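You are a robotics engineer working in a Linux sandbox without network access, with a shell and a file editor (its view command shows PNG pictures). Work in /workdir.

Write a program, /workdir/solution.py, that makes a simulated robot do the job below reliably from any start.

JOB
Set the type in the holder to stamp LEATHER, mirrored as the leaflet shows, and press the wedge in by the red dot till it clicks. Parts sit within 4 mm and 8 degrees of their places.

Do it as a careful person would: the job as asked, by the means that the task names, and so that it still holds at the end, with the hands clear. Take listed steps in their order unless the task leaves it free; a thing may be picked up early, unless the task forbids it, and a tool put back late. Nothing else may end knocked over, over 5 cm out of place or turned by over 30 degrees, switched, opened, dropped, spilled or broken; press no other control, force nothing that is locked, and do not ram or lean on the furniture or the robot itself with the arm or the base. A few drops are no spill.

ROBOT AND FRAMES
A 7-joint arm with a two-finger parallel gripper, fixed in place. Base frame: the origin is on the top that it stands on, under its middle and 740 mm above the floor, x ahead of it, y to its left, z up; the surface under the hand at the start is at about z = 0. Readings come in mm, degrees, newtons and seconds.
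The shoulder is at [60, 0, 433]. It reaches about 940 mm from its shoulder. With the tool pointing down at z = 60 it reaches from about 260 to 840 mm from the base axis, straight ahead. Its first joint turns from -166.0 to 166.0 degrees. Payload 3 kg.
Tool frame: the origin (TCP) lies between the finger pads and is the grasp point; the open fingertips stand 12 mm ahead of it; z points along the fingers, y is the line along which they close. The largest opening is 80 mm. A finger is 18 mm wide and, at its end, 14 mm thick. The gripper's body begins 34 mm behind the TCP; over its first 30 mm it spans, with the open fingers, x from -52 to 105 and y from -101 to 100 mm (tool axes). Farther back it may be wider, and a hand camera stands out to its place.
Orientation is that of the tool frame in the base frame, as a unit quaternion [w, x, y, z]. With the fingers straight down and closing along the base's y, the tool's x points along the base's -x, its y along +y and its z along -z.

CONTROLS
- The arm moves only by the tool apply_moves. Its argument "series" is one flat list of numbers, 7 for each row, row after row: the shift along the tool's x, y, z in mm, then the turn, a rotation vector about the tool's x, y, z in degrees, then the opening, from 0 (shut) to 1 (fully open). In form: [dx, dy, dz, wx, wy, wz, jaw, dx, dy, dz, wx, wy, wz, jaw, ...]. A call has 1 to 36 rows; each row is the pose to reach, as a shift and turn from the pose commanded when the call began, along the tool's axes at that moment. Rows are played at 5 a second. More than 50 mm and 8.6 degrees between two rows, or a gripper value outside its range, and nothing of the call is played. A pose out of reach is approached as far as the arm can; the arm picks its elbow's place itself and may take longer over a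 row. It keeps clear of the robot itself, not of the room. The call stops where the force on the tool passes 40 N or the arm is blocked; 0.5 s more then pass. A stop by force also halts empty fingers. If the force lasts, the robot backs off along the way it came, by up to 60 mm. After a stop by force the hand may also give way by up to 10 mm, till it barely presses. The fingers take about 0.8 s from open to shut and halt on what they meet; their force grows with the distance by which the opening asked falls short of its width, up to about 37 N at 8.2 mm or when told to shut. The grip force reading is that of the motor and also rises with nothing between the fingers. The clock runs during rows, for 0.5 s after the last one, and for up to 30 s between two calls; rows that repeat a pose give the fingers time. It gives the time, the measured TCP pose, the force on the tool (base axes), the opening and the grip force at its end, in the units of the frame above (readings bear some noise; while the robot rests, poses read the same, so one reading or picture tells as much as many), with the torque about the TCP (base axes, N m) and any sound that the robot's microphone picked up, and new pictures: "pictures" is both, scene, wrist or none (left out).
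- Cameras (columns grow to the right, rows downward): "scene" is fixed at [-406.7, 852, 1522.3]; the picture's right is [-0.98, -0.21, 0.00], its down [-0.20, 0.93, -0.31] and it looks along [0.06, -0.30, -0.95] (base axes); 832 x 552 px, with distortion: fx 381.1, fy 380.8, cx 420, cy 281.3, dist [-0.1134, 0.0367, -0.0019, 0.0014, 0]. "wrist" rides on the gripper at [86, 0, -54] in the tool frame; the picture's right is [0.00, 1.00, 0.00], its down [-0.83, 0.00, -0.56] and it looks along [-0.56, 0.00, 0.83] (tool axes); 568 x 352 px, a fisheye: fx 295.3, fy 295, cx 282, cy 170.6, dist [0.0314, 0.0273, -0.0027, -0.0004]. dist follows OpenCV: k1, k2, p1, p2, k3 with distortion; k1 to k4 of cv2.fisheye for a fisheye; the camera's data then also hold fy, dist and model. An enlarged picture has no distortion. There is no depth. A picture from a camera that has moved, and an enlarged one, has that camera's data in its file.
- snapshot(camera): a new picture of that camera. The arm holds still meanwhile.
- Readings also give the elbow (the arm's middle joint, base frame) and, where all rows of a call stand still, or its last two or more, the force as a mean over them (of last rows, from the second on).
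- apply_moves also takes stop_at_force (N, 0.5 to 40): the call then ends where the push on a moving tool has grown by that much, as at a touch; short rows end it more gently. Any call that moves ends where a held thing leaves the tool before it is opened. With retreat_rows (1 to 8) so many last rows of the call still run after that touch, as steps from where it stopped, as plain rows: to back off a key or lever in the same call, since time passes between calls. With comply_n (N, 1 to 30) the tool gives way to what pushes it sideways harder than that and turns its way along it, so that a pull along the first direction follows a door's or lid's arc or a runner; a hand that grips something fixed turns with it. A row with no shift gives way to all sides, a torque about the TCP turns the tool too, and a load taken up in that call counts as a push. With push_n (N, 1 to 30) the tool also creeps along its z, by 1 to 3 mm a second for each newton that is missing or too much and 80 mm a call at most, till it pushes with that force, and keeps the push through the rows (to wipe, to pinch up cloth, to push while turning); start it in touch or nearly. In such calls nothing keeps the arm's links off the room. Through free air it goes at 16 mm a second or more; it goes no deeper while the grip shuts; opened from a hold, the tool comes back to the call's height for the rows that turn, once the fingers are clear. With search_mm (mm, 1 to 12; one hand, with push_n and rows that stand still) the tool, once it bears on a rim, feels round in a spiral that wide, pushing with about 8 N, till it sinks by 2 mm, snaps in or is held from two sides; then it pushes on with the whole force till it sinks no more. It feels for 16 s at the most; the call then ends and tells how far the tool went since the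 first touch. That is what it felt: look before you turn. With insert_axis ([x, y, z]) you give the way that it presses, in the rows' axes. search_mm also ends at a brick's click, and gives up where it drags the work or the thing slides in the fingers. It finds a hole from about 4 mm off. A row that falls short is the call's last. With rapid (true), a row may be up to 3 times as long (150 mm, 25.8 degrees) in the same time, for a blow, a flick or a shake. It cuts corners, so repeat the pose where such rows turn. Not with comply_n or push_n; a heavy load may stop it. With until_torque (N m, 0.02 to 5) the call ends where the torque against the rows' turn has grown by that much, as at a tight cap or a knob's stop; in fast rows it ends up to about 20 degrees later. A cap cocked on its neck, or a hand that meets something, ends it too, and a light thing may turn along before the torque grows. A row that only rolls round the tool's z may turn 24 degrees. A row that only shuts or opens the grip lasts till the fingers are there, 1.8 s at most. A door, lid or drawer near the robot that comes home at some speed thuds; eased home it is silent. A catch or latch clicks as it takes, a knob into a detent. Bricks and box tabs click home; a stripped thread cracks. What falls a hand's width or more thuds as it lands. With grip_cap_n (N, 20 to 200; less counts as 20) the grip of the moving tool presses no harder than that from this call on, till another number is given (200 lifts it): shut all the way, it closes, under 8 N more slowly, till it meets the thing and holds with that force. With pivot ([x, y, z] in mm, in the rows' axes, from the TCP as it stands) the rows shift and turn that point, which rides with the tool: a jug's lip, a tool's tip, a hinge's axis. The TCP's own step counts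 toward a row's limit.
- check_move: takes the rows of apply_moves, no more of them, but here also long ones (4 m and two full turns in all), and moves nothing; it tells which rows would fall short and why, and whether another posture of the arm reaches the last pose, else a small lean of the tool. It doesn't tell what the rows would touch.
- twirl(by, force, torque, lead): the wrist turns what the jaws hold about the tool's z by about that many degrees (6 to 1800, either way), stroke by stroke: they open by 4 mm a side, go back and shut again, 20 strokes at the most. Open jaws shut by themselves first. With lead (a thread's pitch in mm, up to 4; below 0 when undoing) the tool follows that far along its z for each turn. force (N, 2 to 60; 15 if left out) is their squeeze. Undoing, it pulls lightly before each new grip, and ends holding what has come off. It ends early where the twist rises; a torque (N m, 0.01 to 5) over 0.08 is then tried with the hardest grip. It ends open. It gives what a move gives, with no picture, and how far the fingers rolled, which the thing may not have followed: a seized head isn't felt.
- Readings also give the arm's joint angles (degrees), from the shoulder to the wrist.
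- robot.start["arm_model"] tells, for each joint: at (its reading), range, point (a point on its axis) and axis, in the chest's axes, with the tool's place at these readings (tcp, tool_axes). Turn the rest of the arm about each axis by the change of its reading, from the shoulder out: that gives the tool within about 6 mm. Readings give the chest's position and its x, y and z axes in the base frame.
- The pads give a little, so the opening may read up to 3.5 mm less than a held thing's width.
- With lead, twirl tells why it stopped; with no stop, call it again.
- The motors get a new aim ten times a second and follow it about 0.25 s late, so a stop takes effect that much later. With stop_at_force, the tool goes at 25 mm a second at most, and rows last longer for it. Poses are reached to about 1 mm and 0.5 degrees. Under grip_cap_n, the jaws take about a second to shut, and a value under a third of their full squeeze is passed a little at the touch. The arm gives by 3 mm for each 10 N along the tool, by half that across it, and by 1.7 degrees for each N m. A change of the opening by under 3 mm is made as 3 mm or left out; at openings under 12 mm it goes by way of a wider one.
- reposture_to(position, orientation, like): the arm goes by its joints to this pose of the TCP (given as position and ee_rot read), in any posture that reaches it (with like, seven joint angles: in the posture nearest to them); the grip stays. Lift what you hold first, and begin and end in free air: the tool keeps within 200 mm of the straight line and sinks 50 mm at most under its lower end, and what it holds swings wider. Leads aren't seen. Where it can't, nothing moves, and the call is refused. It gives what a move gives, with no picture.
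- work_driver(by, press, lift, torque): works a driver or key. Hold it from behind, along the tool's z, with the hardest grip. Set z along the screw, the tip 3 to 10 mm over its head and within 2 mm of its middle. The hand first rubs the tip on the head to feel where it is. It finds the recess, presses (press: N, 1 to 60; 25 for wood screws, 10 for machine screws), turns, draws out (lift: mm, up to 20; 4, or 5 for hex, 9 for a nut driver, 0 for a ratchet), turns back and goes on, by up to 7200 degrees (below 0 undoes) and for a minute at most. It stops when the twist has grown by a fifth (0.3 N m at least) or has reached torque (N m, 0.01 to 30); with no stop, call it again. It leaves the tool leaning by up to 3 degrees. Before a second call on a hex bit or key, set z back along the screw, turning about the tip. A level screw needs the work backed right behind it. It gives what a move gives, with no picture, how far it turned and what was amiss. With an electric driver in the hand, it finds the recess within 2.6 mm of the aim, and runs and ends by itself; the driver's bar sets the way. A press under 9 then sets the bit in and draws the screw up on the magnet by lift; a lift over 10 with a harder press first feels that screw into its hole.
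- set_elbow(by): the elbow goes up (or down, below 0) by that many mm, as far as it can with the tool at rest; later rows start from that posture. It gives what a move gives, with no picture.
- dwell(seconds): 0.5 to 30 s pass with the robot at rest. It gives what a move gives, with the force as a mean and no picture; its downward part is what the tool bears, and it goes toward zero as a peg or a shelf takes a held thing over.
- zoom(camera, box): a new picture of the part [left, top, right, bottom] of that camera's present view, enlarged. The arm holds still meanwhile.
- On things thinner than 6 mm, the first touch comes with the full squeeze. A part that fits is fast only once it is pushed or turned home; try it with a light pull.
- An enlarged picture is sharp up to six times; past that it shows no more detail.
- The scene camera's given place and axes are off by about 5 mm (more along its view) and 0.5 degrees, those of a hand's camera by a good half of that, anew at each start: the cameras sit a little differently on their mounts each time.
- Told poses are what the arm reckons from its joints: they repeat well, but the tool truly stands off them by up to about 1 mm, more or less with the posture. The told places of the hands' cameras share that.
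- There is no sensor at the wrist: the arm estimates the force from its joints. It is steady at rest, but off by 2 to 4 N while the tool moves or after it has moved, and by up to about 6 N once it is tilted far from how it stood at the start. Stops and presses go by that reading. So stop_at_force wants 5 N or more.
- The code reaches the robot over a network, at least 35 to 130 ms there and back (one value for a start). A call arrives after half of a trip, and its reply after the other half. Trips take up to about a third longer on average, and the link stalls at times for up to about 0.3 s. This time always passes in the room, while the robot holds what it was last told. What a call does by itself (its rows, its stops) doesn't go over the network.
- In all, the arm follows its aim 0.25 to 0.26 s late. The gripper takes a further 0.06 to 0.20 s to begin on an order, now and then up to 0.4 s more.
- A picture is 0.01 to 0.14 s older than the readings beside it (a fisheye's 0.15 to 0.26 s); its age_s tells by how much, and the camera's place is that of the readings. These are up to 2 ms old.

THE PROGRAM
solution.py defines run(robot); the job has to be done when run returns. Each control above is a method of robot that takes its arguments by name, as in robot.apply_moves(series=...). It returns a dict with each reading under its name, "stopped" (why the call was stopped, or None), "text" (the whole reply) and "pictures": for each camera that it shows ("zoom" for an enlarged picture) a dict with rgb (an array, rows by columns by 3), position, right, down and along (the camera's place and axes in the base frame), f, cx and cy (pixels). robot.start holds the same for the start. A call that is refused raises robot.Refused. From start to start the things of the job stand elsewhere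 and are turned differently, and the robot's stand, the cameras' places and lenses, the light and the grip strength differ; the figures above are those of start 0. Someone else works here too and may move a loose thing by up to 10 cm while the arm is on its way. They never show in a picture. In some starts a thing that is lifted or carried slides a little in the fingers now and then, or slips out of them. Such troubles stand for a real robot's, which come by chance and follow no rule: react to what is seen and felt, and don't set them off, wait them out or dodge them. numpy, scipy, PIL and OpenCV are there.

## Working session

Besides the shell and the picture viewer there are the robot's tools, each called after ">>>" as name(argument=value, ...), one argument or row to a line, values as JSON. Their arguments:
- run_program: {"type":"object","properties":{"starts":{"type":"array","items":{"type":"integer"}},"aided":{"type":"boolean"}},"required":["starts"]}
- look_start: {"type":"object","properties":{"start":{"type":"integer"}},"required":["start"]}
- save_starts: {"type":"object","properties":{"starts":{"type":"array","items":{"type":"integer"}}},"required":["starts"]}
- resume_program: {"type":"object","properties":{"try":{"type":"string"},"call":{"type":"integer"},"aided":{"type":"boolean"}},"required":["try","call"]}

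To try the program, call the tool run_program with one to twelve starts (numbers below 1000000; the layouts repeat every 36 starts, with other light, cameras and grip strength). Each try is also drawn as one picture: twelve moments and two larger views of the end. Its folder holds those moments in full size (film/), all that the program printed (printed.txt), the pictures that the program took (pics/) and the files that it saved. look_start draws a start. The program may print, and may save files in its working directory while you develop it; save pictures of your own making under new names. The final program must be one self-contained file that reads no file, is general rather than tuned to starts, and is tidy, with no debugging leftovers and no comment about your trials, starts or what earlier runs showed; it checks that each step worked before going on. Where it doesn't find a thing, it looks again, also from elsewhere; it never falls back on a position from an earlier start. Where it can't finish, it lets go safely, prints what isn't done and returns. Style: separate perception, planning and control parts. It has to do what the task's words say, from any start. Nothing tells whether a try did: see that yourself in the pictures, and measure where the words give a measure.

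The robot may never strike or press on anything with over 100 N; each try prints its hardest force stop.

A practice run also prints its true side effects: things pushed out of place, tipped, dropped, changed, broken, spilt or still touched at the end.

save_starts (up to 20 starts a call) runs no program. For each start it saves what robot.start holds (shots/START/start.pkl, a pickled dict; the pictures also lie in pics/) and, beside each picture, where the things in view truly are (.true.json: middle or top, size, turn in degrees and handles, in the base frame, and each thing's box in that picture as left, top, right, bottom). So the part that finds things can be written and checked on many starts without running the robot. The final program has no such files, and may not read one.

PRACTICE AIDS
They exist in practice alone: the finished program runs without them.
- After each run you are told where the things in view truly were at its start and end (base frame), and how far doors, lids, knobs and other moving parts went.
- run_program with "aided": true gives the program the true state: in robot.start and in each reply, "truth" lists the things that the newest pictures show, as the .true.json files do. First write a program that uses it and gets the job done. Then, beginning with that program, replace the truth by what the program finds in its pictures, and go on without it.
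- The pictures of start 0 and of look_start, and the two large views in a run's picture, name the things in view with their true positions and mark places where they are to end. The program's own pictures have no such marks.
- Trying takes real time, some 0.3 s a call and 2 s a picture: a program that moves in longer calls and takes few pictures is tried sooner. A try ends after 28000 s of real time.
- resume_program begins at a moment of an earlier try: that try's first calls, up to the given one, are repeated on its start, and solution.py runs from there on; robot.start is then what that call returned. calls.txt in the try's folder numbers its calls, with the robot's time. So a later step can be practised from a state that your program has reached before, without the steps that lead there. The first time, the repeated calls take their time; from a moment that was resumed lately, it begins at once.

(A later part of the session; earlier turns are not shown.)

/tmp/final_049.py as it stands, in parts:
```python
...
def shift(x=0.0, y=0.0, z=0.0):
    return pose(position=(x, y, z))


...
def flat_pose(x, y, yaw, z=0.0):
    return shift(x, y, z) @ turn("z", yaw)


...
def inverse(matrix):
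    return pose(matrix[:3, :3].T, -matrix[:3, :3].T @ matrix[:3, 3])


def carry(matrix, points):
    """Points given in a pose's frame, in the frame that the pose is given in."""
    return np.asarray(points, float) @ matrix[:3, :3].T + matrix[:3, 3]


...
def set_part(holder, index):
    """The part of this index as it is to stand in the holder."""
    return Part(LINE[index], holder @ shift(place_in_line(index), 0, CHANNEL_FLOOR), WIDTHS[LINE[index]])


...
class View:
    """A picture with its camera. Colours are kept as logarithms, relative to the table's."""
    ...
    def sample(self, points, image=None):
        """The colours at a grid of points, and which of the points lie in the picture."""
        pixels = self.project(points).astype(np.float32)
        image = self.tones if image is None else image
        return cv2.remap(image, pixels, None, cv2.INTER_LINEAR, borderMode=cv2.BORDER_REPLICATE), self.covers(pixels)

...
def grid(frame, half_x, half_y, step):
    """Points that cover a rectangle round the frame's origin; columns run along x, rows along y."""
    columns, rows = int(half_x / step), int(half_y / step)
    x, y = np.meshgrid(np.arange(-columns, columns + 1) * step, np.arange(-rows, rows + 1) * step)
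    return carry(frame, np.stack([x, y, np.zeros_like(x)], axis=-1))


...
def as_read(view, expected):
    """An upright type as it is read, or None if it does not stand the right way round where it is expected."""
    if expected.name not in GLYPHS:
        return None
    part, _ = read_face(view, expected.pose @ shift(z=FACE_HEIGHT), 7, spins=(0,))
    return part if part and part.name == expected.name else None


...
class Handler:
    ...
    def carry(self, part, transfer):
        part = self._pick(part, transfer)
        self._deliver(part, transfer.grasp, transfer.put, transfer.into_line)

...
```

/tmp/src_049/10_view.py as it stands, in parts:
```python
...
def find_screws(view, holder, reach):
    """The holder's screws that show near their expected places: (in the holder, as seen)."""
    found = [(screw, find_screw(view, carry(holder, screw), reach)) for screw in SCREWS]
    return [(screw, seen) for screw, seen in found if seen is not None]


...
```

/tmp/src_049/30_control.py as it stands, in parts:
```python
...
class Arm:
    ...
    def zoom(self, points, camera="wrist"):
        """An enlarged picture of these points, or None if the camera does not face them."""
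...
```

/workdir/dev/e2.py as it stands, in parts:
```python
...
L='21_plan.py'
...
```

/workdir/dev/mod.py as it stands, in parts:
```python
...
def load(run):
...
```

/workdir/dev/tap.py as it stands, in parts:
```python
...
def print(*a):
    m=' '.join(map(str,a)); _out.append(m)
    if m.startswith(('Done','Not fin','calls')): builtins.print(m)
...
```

View /workdir/pics/m.png

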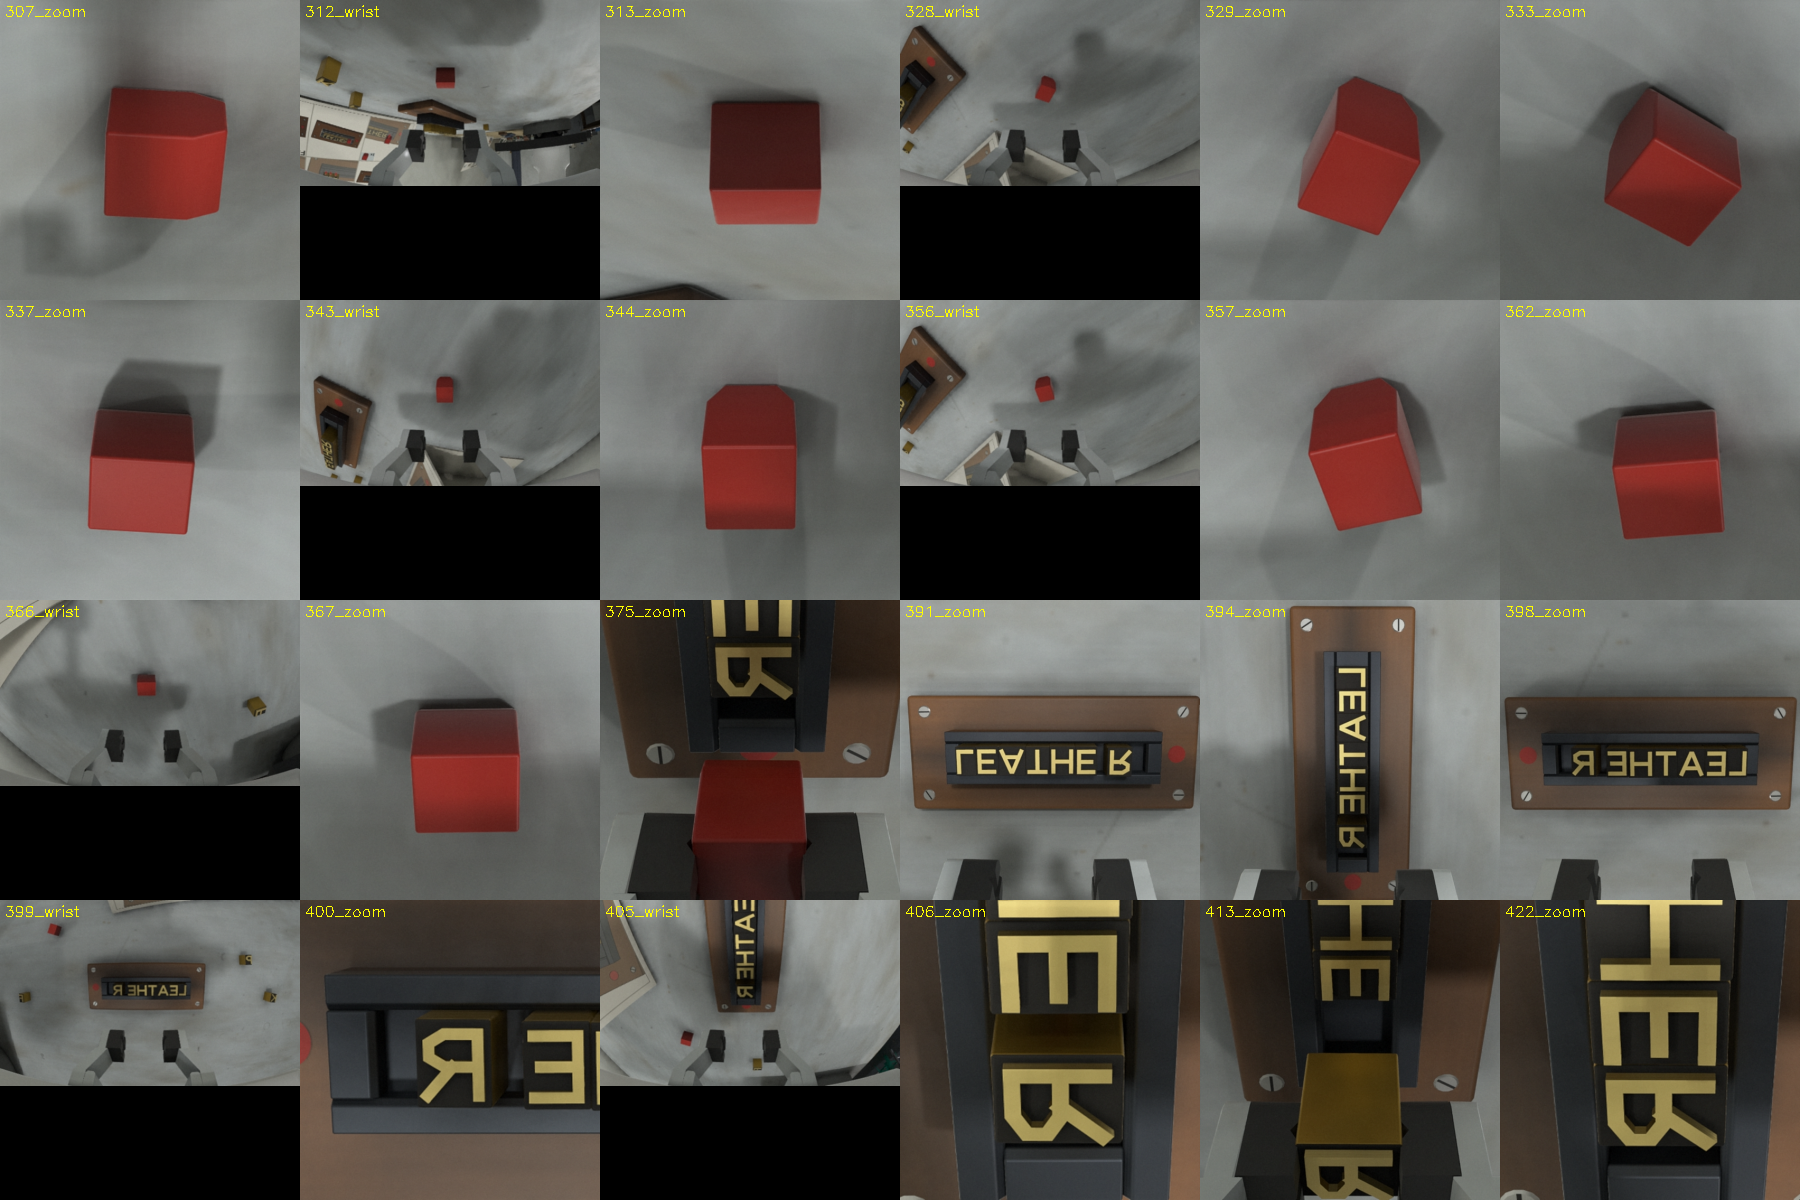

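```bash
cd /workdir && python3 - <<'EOF'
import glob,cv2,numpy as np
def files(r): return sorted(glob.glob(f'runs/{r}/pics/*zoom.png'),key=lambda f:int(f.split('/')[-1].split('_')[0]))
rows=[]
fs=[f for f in files('052_start219') if 235<=int(f.split('/')[-1].split('_')[0])<=280]
print([f.split('/')[-1] for f in fs])
ims=[]
for f in fs[:8]:
    im=cv2.imread(f); k=400/max(im.shape[:2]); im=cv2.resize(im,None,fx=k,fy=k,interpolation=cv2.INTER_AREA)
    c=np.zeros((400,400,3),np.uint8); c[:im.shape[0],:im.shape[1]]=im[:400,:400]; cv2.putText(c,f.split('/')[-1][:-4],(4,16),0,.5,(0,255,255),1); ims.append(c)
while len(ims)<8: ims.append(ims[0]*0)
cv2.imwrite('pics/m.png',np.vstack([np.hstack(ims[:4]),np.hstack(ims[4:])]))
EOF
awk 'NR>=205 && NR<=255' runs/052_start219/calls.txt | awk '{printf "%s:%s:%s ", $1,$2,substr($4,1,5)} END{print ""}'
```

```text
['238_zoom.png', '246_zoom.png', '255_zoom.png', '259_zoom.png', '264_zoom.png', '267_zoom.png', '271_zoom.png', '274_zoom.png', '280_zoom.png']
205:291.0:zoom 206:291.9:apply 207:295.1:apply 208:296.5:apply 209:298.1:apply 210:300.0:repos 211:301.1:dwell 212:301.2:zoom 213:302.3:apply 214:303.9:apply 215:306.6:apply 216:307.4:apply 217:309.9:apply 218:311.5:apply 219:312.9:apply 220:314.0:dwell 221:314.1:zoom 222:317.7:repos 223:318.8:dwell 224:318.9:zoom 225:319.7:snaps 226:323.3:repos 227:324.4:dwell 228:324.5:snaps 229:324.7:zoom 230:327.7:repos 231:328.8:dwell 232:328.9:zoom 233:335.1:repos 234:336.2:dwell 235:336.3:zoom 236:349.3:repos 237:350.4:dwell 238:350.5:zoom 239:364.0:apply 240:368.3:repos 241:369.4:dwell 242:369.5:snaps 243:369.6:zoom 244:370.5:apply 245:373.8:apply 246:374.9:apply 247:376.6:apply 248:379.0:repos 249:382.0:apply 250:384.2:apply 251:385.4:apply 252:387.2:apply 253:389.4:repos 254:390.4:dwell 255:390.6:snaps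 
```

View /workdir/pics/m.png

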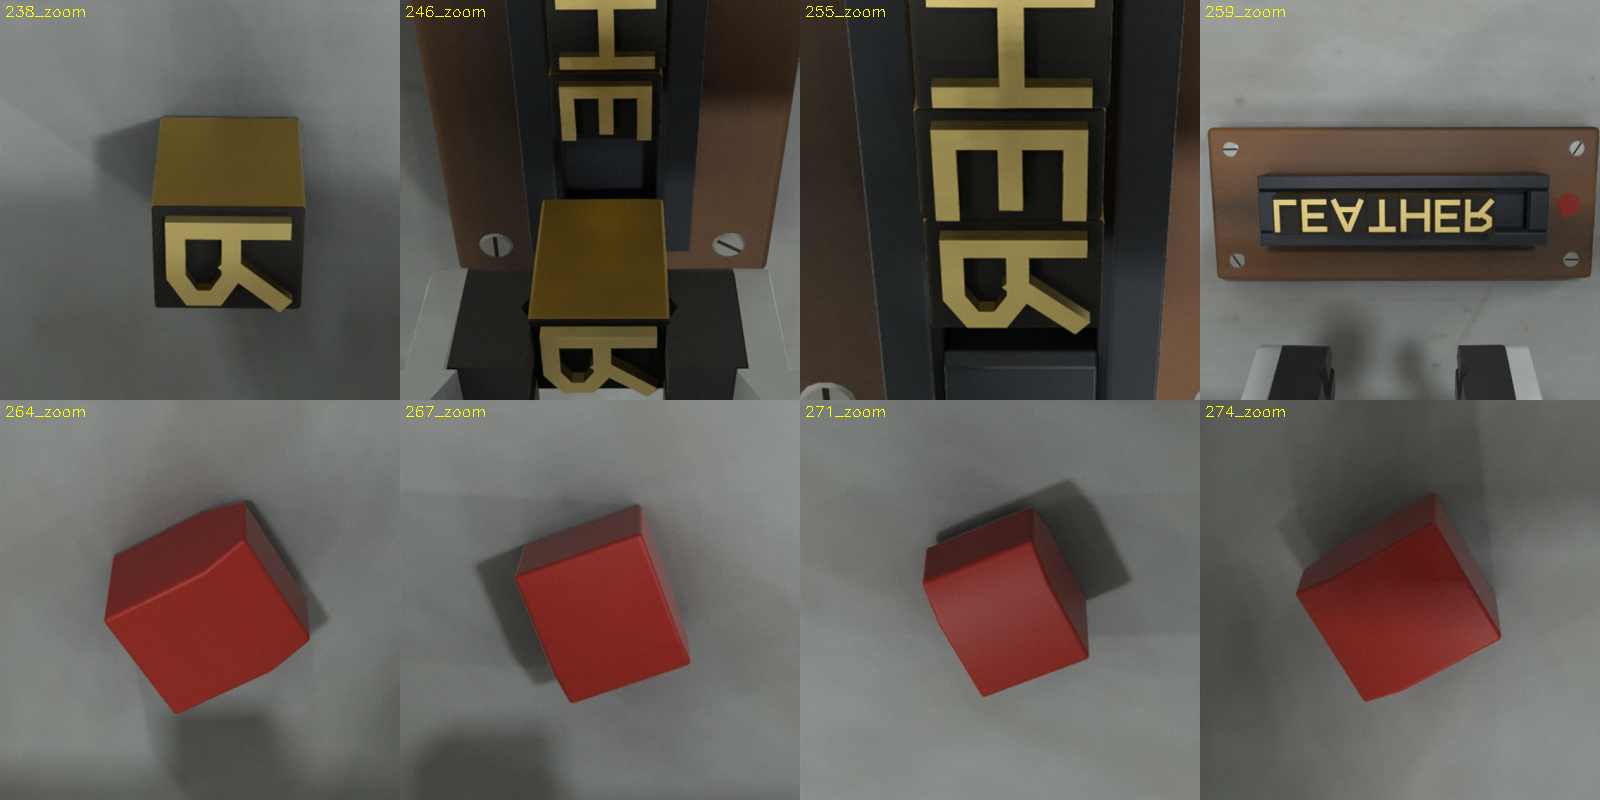

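```bash
cd /workdir && cat src/10_view.py | sed -n 1,75p; ls runs/052_start219/pics | grep png | awk -F_ '$1>=255 && $1<=392' | tr '\n' ' '; cat runs/052_start219/pics/375_zoom.json
```

```text
# ======================================================================================
# Perception
# ======================================================================================

class View:
    """A picture with its camera. Colours are kept as logarithms, relative to the table's."""

    def __init__(self, picture, mount=np.eye(4), white=0.0):
        self.rgb = picture["rgb"]
        self.tones = (np.log(self.rgb + 6.0) - white).astype(np.float32)
        self.table_tones = np.percentile(self.tones[::8, ::8], 70, axis=(0, 1))
        self.glare = (self.rgb[..., :2] > 244).all(-1)
        self.size = np.array(self.rgb.shape[1::-1])
        self.lens, self.bend = picture.get("model"), picture.get("dist")
        self.focal = np.array([picture["f"], picture.get("fy", picture["f"])])
        self.middle = np.array([picture["cx"], picture["cy"]])
        axes = Rotation.from_matrix(np.c_[picture["right"], picture["down"], picture["along"]])
        self.told = pose(axes.as_matrix(), picture["position"])
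        self.camera = self.told @ mount

    @property
    def eye(self):
        return self.camera[:3, 3]

    def _fisheye(self, angle):
        return angle * np.polyval([*self.bend[::-1], 1.0], angle ** 2)

    def project(self, points, camera=None):
        """The pixels of points; those far off the camera's axis are put outside the picture."""
        local = carry(inverse(self.camera if camera is None else camera), points)
        flat = local[..., :2] / np.maximum(local[..., 2:], 1e-3)
        radius = np.linalg.norm(flat, axis=-1, keepdims=True) + 1e-9
        if self.lens == "fisheye":
            flat = flat * self._fisheye(np.arctan(radius)) / radius
        elif self.lens:
            k1, k2, p1, p2, k3 = self.bend
            flat = (flat * np.polyval([k3, k2, k1, 1.0], radius ** 2)
                    + 2 * flat.prod(-1, keepdims=True) * (p1, p2) + (radius ** 2 + 2 * flat ** 2) * (p2, p1))
        return np.where(radius < 3.0, flat * self.focal + self.middle, -1000.0)

    def rays(self, pixels):
        """The directions in which the hand camera sees these pixels."""
        flat = (np.asarray(pixels, float) - self.middle) / self.focal
        if self.lens == "fisheye":
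            radius = np.linalg.norm(flat, axis=-1, keepdims=True) + 1e-9
            angles = np.linspace(0, 1.4, 400)
            flat = flat * np.tan(np.interp(radius, self._fisheye(angles), angles)) / radius
        rays = np.concatenate([flat, np.ones_like(flat[..., :1])], axis=-1) @ self.camera[:3, :3].T
        return rays / np.linalg.norm(rays, axis=-1, keepdims=True)

    def on_level(self, pixels, height):
        rays = self.rays(pixels)
        return self.eye + rays * (height - self.eye[2]) / np.minimum(rays[..., 2:], -1e-3)

    def covers(self, pixels, border=1.0):
        return ((pixels >= border) & (pixels <= self.size - 1 - border)).all(-1)

    def sample(self, points, image=None):
        """The colours at a grid of points, and which of the points lie in the picture."""
        pixels = self.project(points).astype(np.float32)
        image = self.tones if image is None else image
        return cv2.remap(image, pixels, None, cv2.INTER_LINEAR, borderMode=cv2.BORDER_REPLICATE), self.covers(pixels)

    def box_around(self, points):
        """The square of the picture to enlarge for a good sight of these points, or None."""
        pixels = self.project(points)
        if not self.covers(pixels.mean(0), 4):
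            return None
        half = np.clip(np.ptp(pixels, axis=0).max() / 2, 30, self.size.min() / 2)
        middle = np.clip((pixels.min(0) + pixels.max(0)) / 2, half, self.size - half)
        return [int(edge) for edge in (*(middle - half), *(middle + half))]


def grid(frame, half_x, half_y, step):
    """Points that cover a rectangle round the frame's origin; columns run along x, rows along y."""
255_zoom.png 259_zoom.png 260_wrist.png 263_wrist.png 264_zoom.png 267_zoom.png 271_zoom.png 274_zoom.png 279_wrist.png 280_zoom.png 293_wrist.png 294_zoom.png 297_zoom.png 300_zoom.png 304_zoom.png 307_zoom.png 312_wrist.png 313_zoom.png 328_wrist.png 329_zoom.png 333_zoom.png 337_zoom.png 343_wrist.png 344_zoom.png 356_wrist.png 357_zoom.png 362_zoom.png 366_wrist.png 367_zoom.png 375_zoom.png 391_zoom.png {"position": [510.0, 245.8, 138.7], "right": [0.0027, -1.0, 0.0025], "down": [-0.8261, -0.0008, 0.5635], "along": [-0.5635, -0.0035, -0.8261], "f": 1133.1, "cx": 323.8, "cy": 105.3, "age_s": 0.213}
```

```bash
cd /workdir && python3 - <<'EOF'
import glob,cv2,json,numpy as np
import importlib.util
sp=importlib.util.spec_from_file_location('s','/tmp/final_049.py'); s=importlib.util.module_from_spec(sp); import sys; sys.modules['s']=s; sp.loader.exec_module(s)
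holder=s.flat_pose(475,245,0)
ims=[]
for n in '255_zoom 259_zoom 260_wrist 263_wrist 279_wrist 293_wrist 312_wrist 328_wrist 343_wrist 356_wrist 375_zoom 391_zoom'.split():
    j=json.load(open(f'runs/052_start219/pics/{n}.json')); j['rgb']=cv2.imread(f'runs/052_start219/pics/{n}.png')
    v=s.View(j); g=s.grid(holder@s.shift(-25,0,47),55,25,0.2)
    im,_=v.sample(g,j['rgb']); im=np.ascontiguousarray(im[::-1]); cv2.putText(im,n,(4,16),0,.5,(0,255,255),1); ims.append(im)
    tool=v.told@s.inverse(s.HAND_CAMERA); print(n,np.round(v.eye),np.round(j['along'],2))
cv2.imwrite('pics/m.png',np.vstack([np.hstack(ims[i:i+3]) for i in range(0,12,3)]))
EOF
```

```text
255_zoom [530. 245. 140.] [-0.57 -0.   -0.82]
259_zoom [477. 210. 261.] [-0.    0.16 -0.99]
260_wrist [477. 210. 261.] [-0.    0.16 -0.99]
263_wrist [709. 279. 143.] [ 0.52  0.22 -0.83]
279_wrist [729. 233. 119.] [ 0.42  0.56 -0.72]
293_wrist [555. 120. 141.] [ 0.54  0.13 -0.83]
312_wrist [761.  72.  71.] [-0.81  0.47 -0.36]
328_wrist [259. 278. 144.] [ 0.33  0.46 -0.83]
343_wrist [238. 308. 135.] [ 0.49  0.28 -0.83]
356_wrist [259. 277. 143.] [ 0.33  0.46 -0.83]
375_zoom [510. 246. 139.] [-0.56 -0.   -0.83]
391_zoom [477. 210. 261.] [-0.    0.16 -0.99]
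```

View /workdir/pics/m.png

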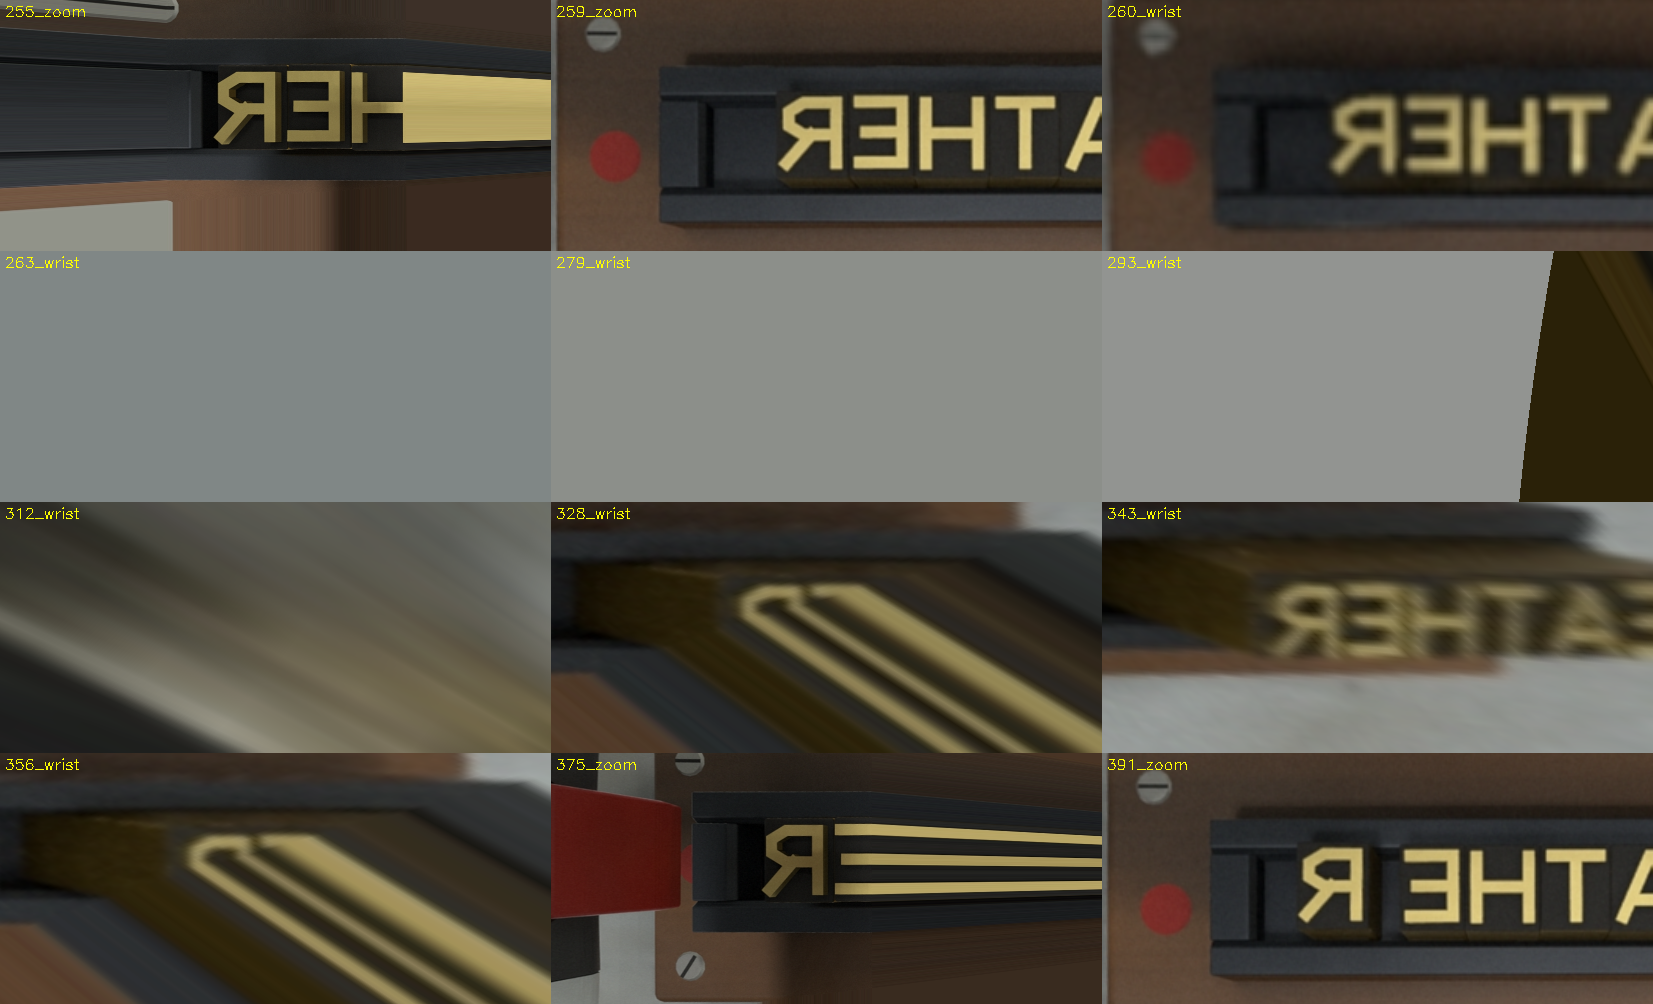

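```bash
cd /workdir && sed -n '/^def find_screws/,/^def holder_from_screws/p' src/10_view.py; cat > dev/along.py <<'EOF'
import glob,cv2,pickle,numpy as np,sys,importlib.util
sp=importlib.util.spec_from_file_location('s','/tmp/final_049.py'); s=importlib.util.module_from_spec(sp); sys.modules['s']=s; sp.loader.exec_module(s)
from scipy.spatial.transform import Rotation
rows=[]
for f in sorted(glob.glob('/workdir/runs/*/log.pkl'))[-75:]:
    try: L=pickle.load(open(f,'rb'))
    except Exception as e: continue
    H=L['holder']
    if H is None: continue
    for e in L['log']:
        if '_sight_insertion' not in e['tag']: continue
        p=dict(e['pic']); p['rgb']=cv2.imdecode(p['rgb'],1)
        v=s.View(p,L['mount'],L['white']); x=s.carry(s.inverse(H),e['pos'])[0]
        if x>-49: continue
        scr=s.find_screws(v,H,5); ms=[s.carry(s.inverse(H),seen)[0]-sc[0] for sc,seen in scr]
        R=s.set_part(H,6); r=s.as_read(v,R)
        cam=s.carry(s.inverse(H),v.eye)[0]-x
        print(f.split('/')[-2],'x %.1f cam %+.0f'%(x,cam),'screws',np.round(ms,1),'R',None if r is None else round((r.centre-R.centre)@H[:3,0],1))
        if ms: rows.append((np.mean(ms),np.nan if r is None else (r.centre-R.centre)@H[:3,0]))
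rows=np.array(rows); print(len(rows),np.nanmean(rows,0),np.nanstd(rows,0),np.nanmin(rows,0),np.nanmax(rows,0),np.nanstd(rows[:,0]-rows[:,1]))
EOF
python3 dev/along.py | tail -64
```

```text
def find_screws(view, holder, reach):
    """The holder's screws that show near their expected places: (in the holder, as seen)."""
    found = [(screw, find_screw(view, carry(holder, screw), reach)) for screw in SCREWS]
    return [(screw, seen) for screw, seen in found if seen is not None]


def holder_from_screws(view, screws):
027_start102 x -50.7 cam -86 screws [] R None
027_start104 x -50.7 cam +87 screws [-0.2 -0.1] R -0.8
027_start105 x -51.2 cam -84 screws [] R None
027_start106 x -51.0 cam +89 screws [-0.2 -0.2] R -0.7
027_start107 x -51.3 cam +86 screws [-0.2] R -1.5
027_start109 x -50.5 cam +87 screws [0.1] R -0.3
027_start110 x -50.8 cam -86 screws [] R None
027_start111 x -50.8 cam -88 screws [] R None
028_start108 x -51.1 cam +84 screws [-0.4] R -1.0
028_start108 x -50.7 cam -84 screws [] R None
028_start108 x -51.2 cam -85 screws [] R None
028_start108 x -50.8 cam -84 screws [] R None
028_start112 x -50.9 cam -86 screws [] R None
028_start112 x -50.8 cam -87 screws [] R None
028_start113 x -50.6 cam +87 screws [0.1] R -0.5
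028_start114 x -50.6 cam -92 screws [] R None
028_start115 x -51.1 cam -89 screws [] R None
028_start116 x -50.6 cam +85 screws [-0.1 -0.2] R -1.7
028_start117 x -51.3 cam +86 screws [-0.  -0.1] R -0.8
028_start118 x -51.0 cam -89 screws [] R None
028_start119 x -51.0 cam -88 screws [] R None
028_start120 x -50.8 cam +86 screws [0.] R -0.3
028_start121 x -50.5 cam -87 screws [] R None
029_start108 x -50.8 cam +84 screws [-0.] R -0.8
029_start36 x -51.2 cam +90 screws [] R -1.0
029_start61 x -51.1 cam -84 screws [] R None
032_start103 x -51.4 cam -86 screws [] R None
032_start67 x -51.4 cam -84 screws [] R None
033_start122 x -51.1 cam -89 screws [] R None
033_start123 x -50.9 cam -87 screws [] R None
033_start124 x -51.1 cam +81 screws [-0.4] R -0.8
033_start125 x -51.3 cam -88 screws [] R None
033_start126 x -51.2 cam +88 screws [-0.4 -0.3] R -0.5
033_start126 x -51.2 cam +88 screws [-0.  0.] R -0.3
033_start127 x -50.7 cam +85 screws [-0.4] R -0.7
033_start128 x -51.0 cam -86 screws [] R None
033_start129 x -50.8 cam -84 screws [] R None
033_start130 x -51.2 cam +82 screws [-0.1] R -0.7
033_start131 x -50.7 cam -85 screws [] R None
033_start132 x -51.1 cam -86 screws [] R None
033_start134 x -50.9 cam +87 screws [-0.2 -0.2] R None
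035_start144 x -51.0 cam +86 screws [0.1] R -0.7
037_start124 x -51.0 cam +81 screws [-0.2] R -0.8
037_start144 x -51.0 cam +86 screws [-0.] R -1.0
040_start164 x -50.6 cam -82 screws [] R None
040_start166 x -51.3 cam +88 screws [-0.6] R -1.2
040_start166 x -50.9 cam +88 screws [-0.5] R -5.3
040_start166 x -50.8 cam +88 screws [-0.7] R -5.2
040_start166 x -51.0 cam +89 screws [-0.4] R -5.0
040_start166 x -50.8 cam +88 screws [-0.7] R -5.0
040_start166 x -51.0 cam +88 screws [-0.7] R -4.5
040_start166 x -50.2 cam +88 screws [-0.8] R -2.7
041_start144 x -53.5 cam +86 screws [-0.4] R -1.5
041_start148 x -53.5 cam +86 screws [0.2] R -0.3
041_start166 x -53.5 cam +88 screws [-0.7] R -1.3
042_start150 x -53.7 cam -87 screws [] R None
042_start154 x -53.5 cam -90 screws [] R None
043_start150 x -53.4 cam -87 screws [] R None
048_start159 x -53.7 cam -87 screws [] R None
048_start187 x -53.1 cam -87 screws [] R None
048_start193 x -53.5 cam -88 screws [] R None
048_start195 x -53.2 cam -82 screws [] R None
048_start206 x -53.5 cam +82 screws [-0.2] R -0.8
32 [-0.26200557 -1.53871361] [0.27010527 1.59567561] [-0.76277163 -5.3       ] [ 0.17263026 -0.29653998] 1.4177663249621257
```

```bash
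cd /workdir && md5sum solution.py /tmp/final_049.py && cat src/*.py | md5sum && wc -l solution.py && ls
```

```text
5d52d6fc70f3e210104f06833895655d  solution.py
5d52d6fc70f3e210104f06833895655d  /tmp/final_049.py
5d52d6fc70f3e210104f06833895655d  -
2136 solution.py
dev
pics
runs
shots
solution.py
src
start0
survey.py
survey.txt
```

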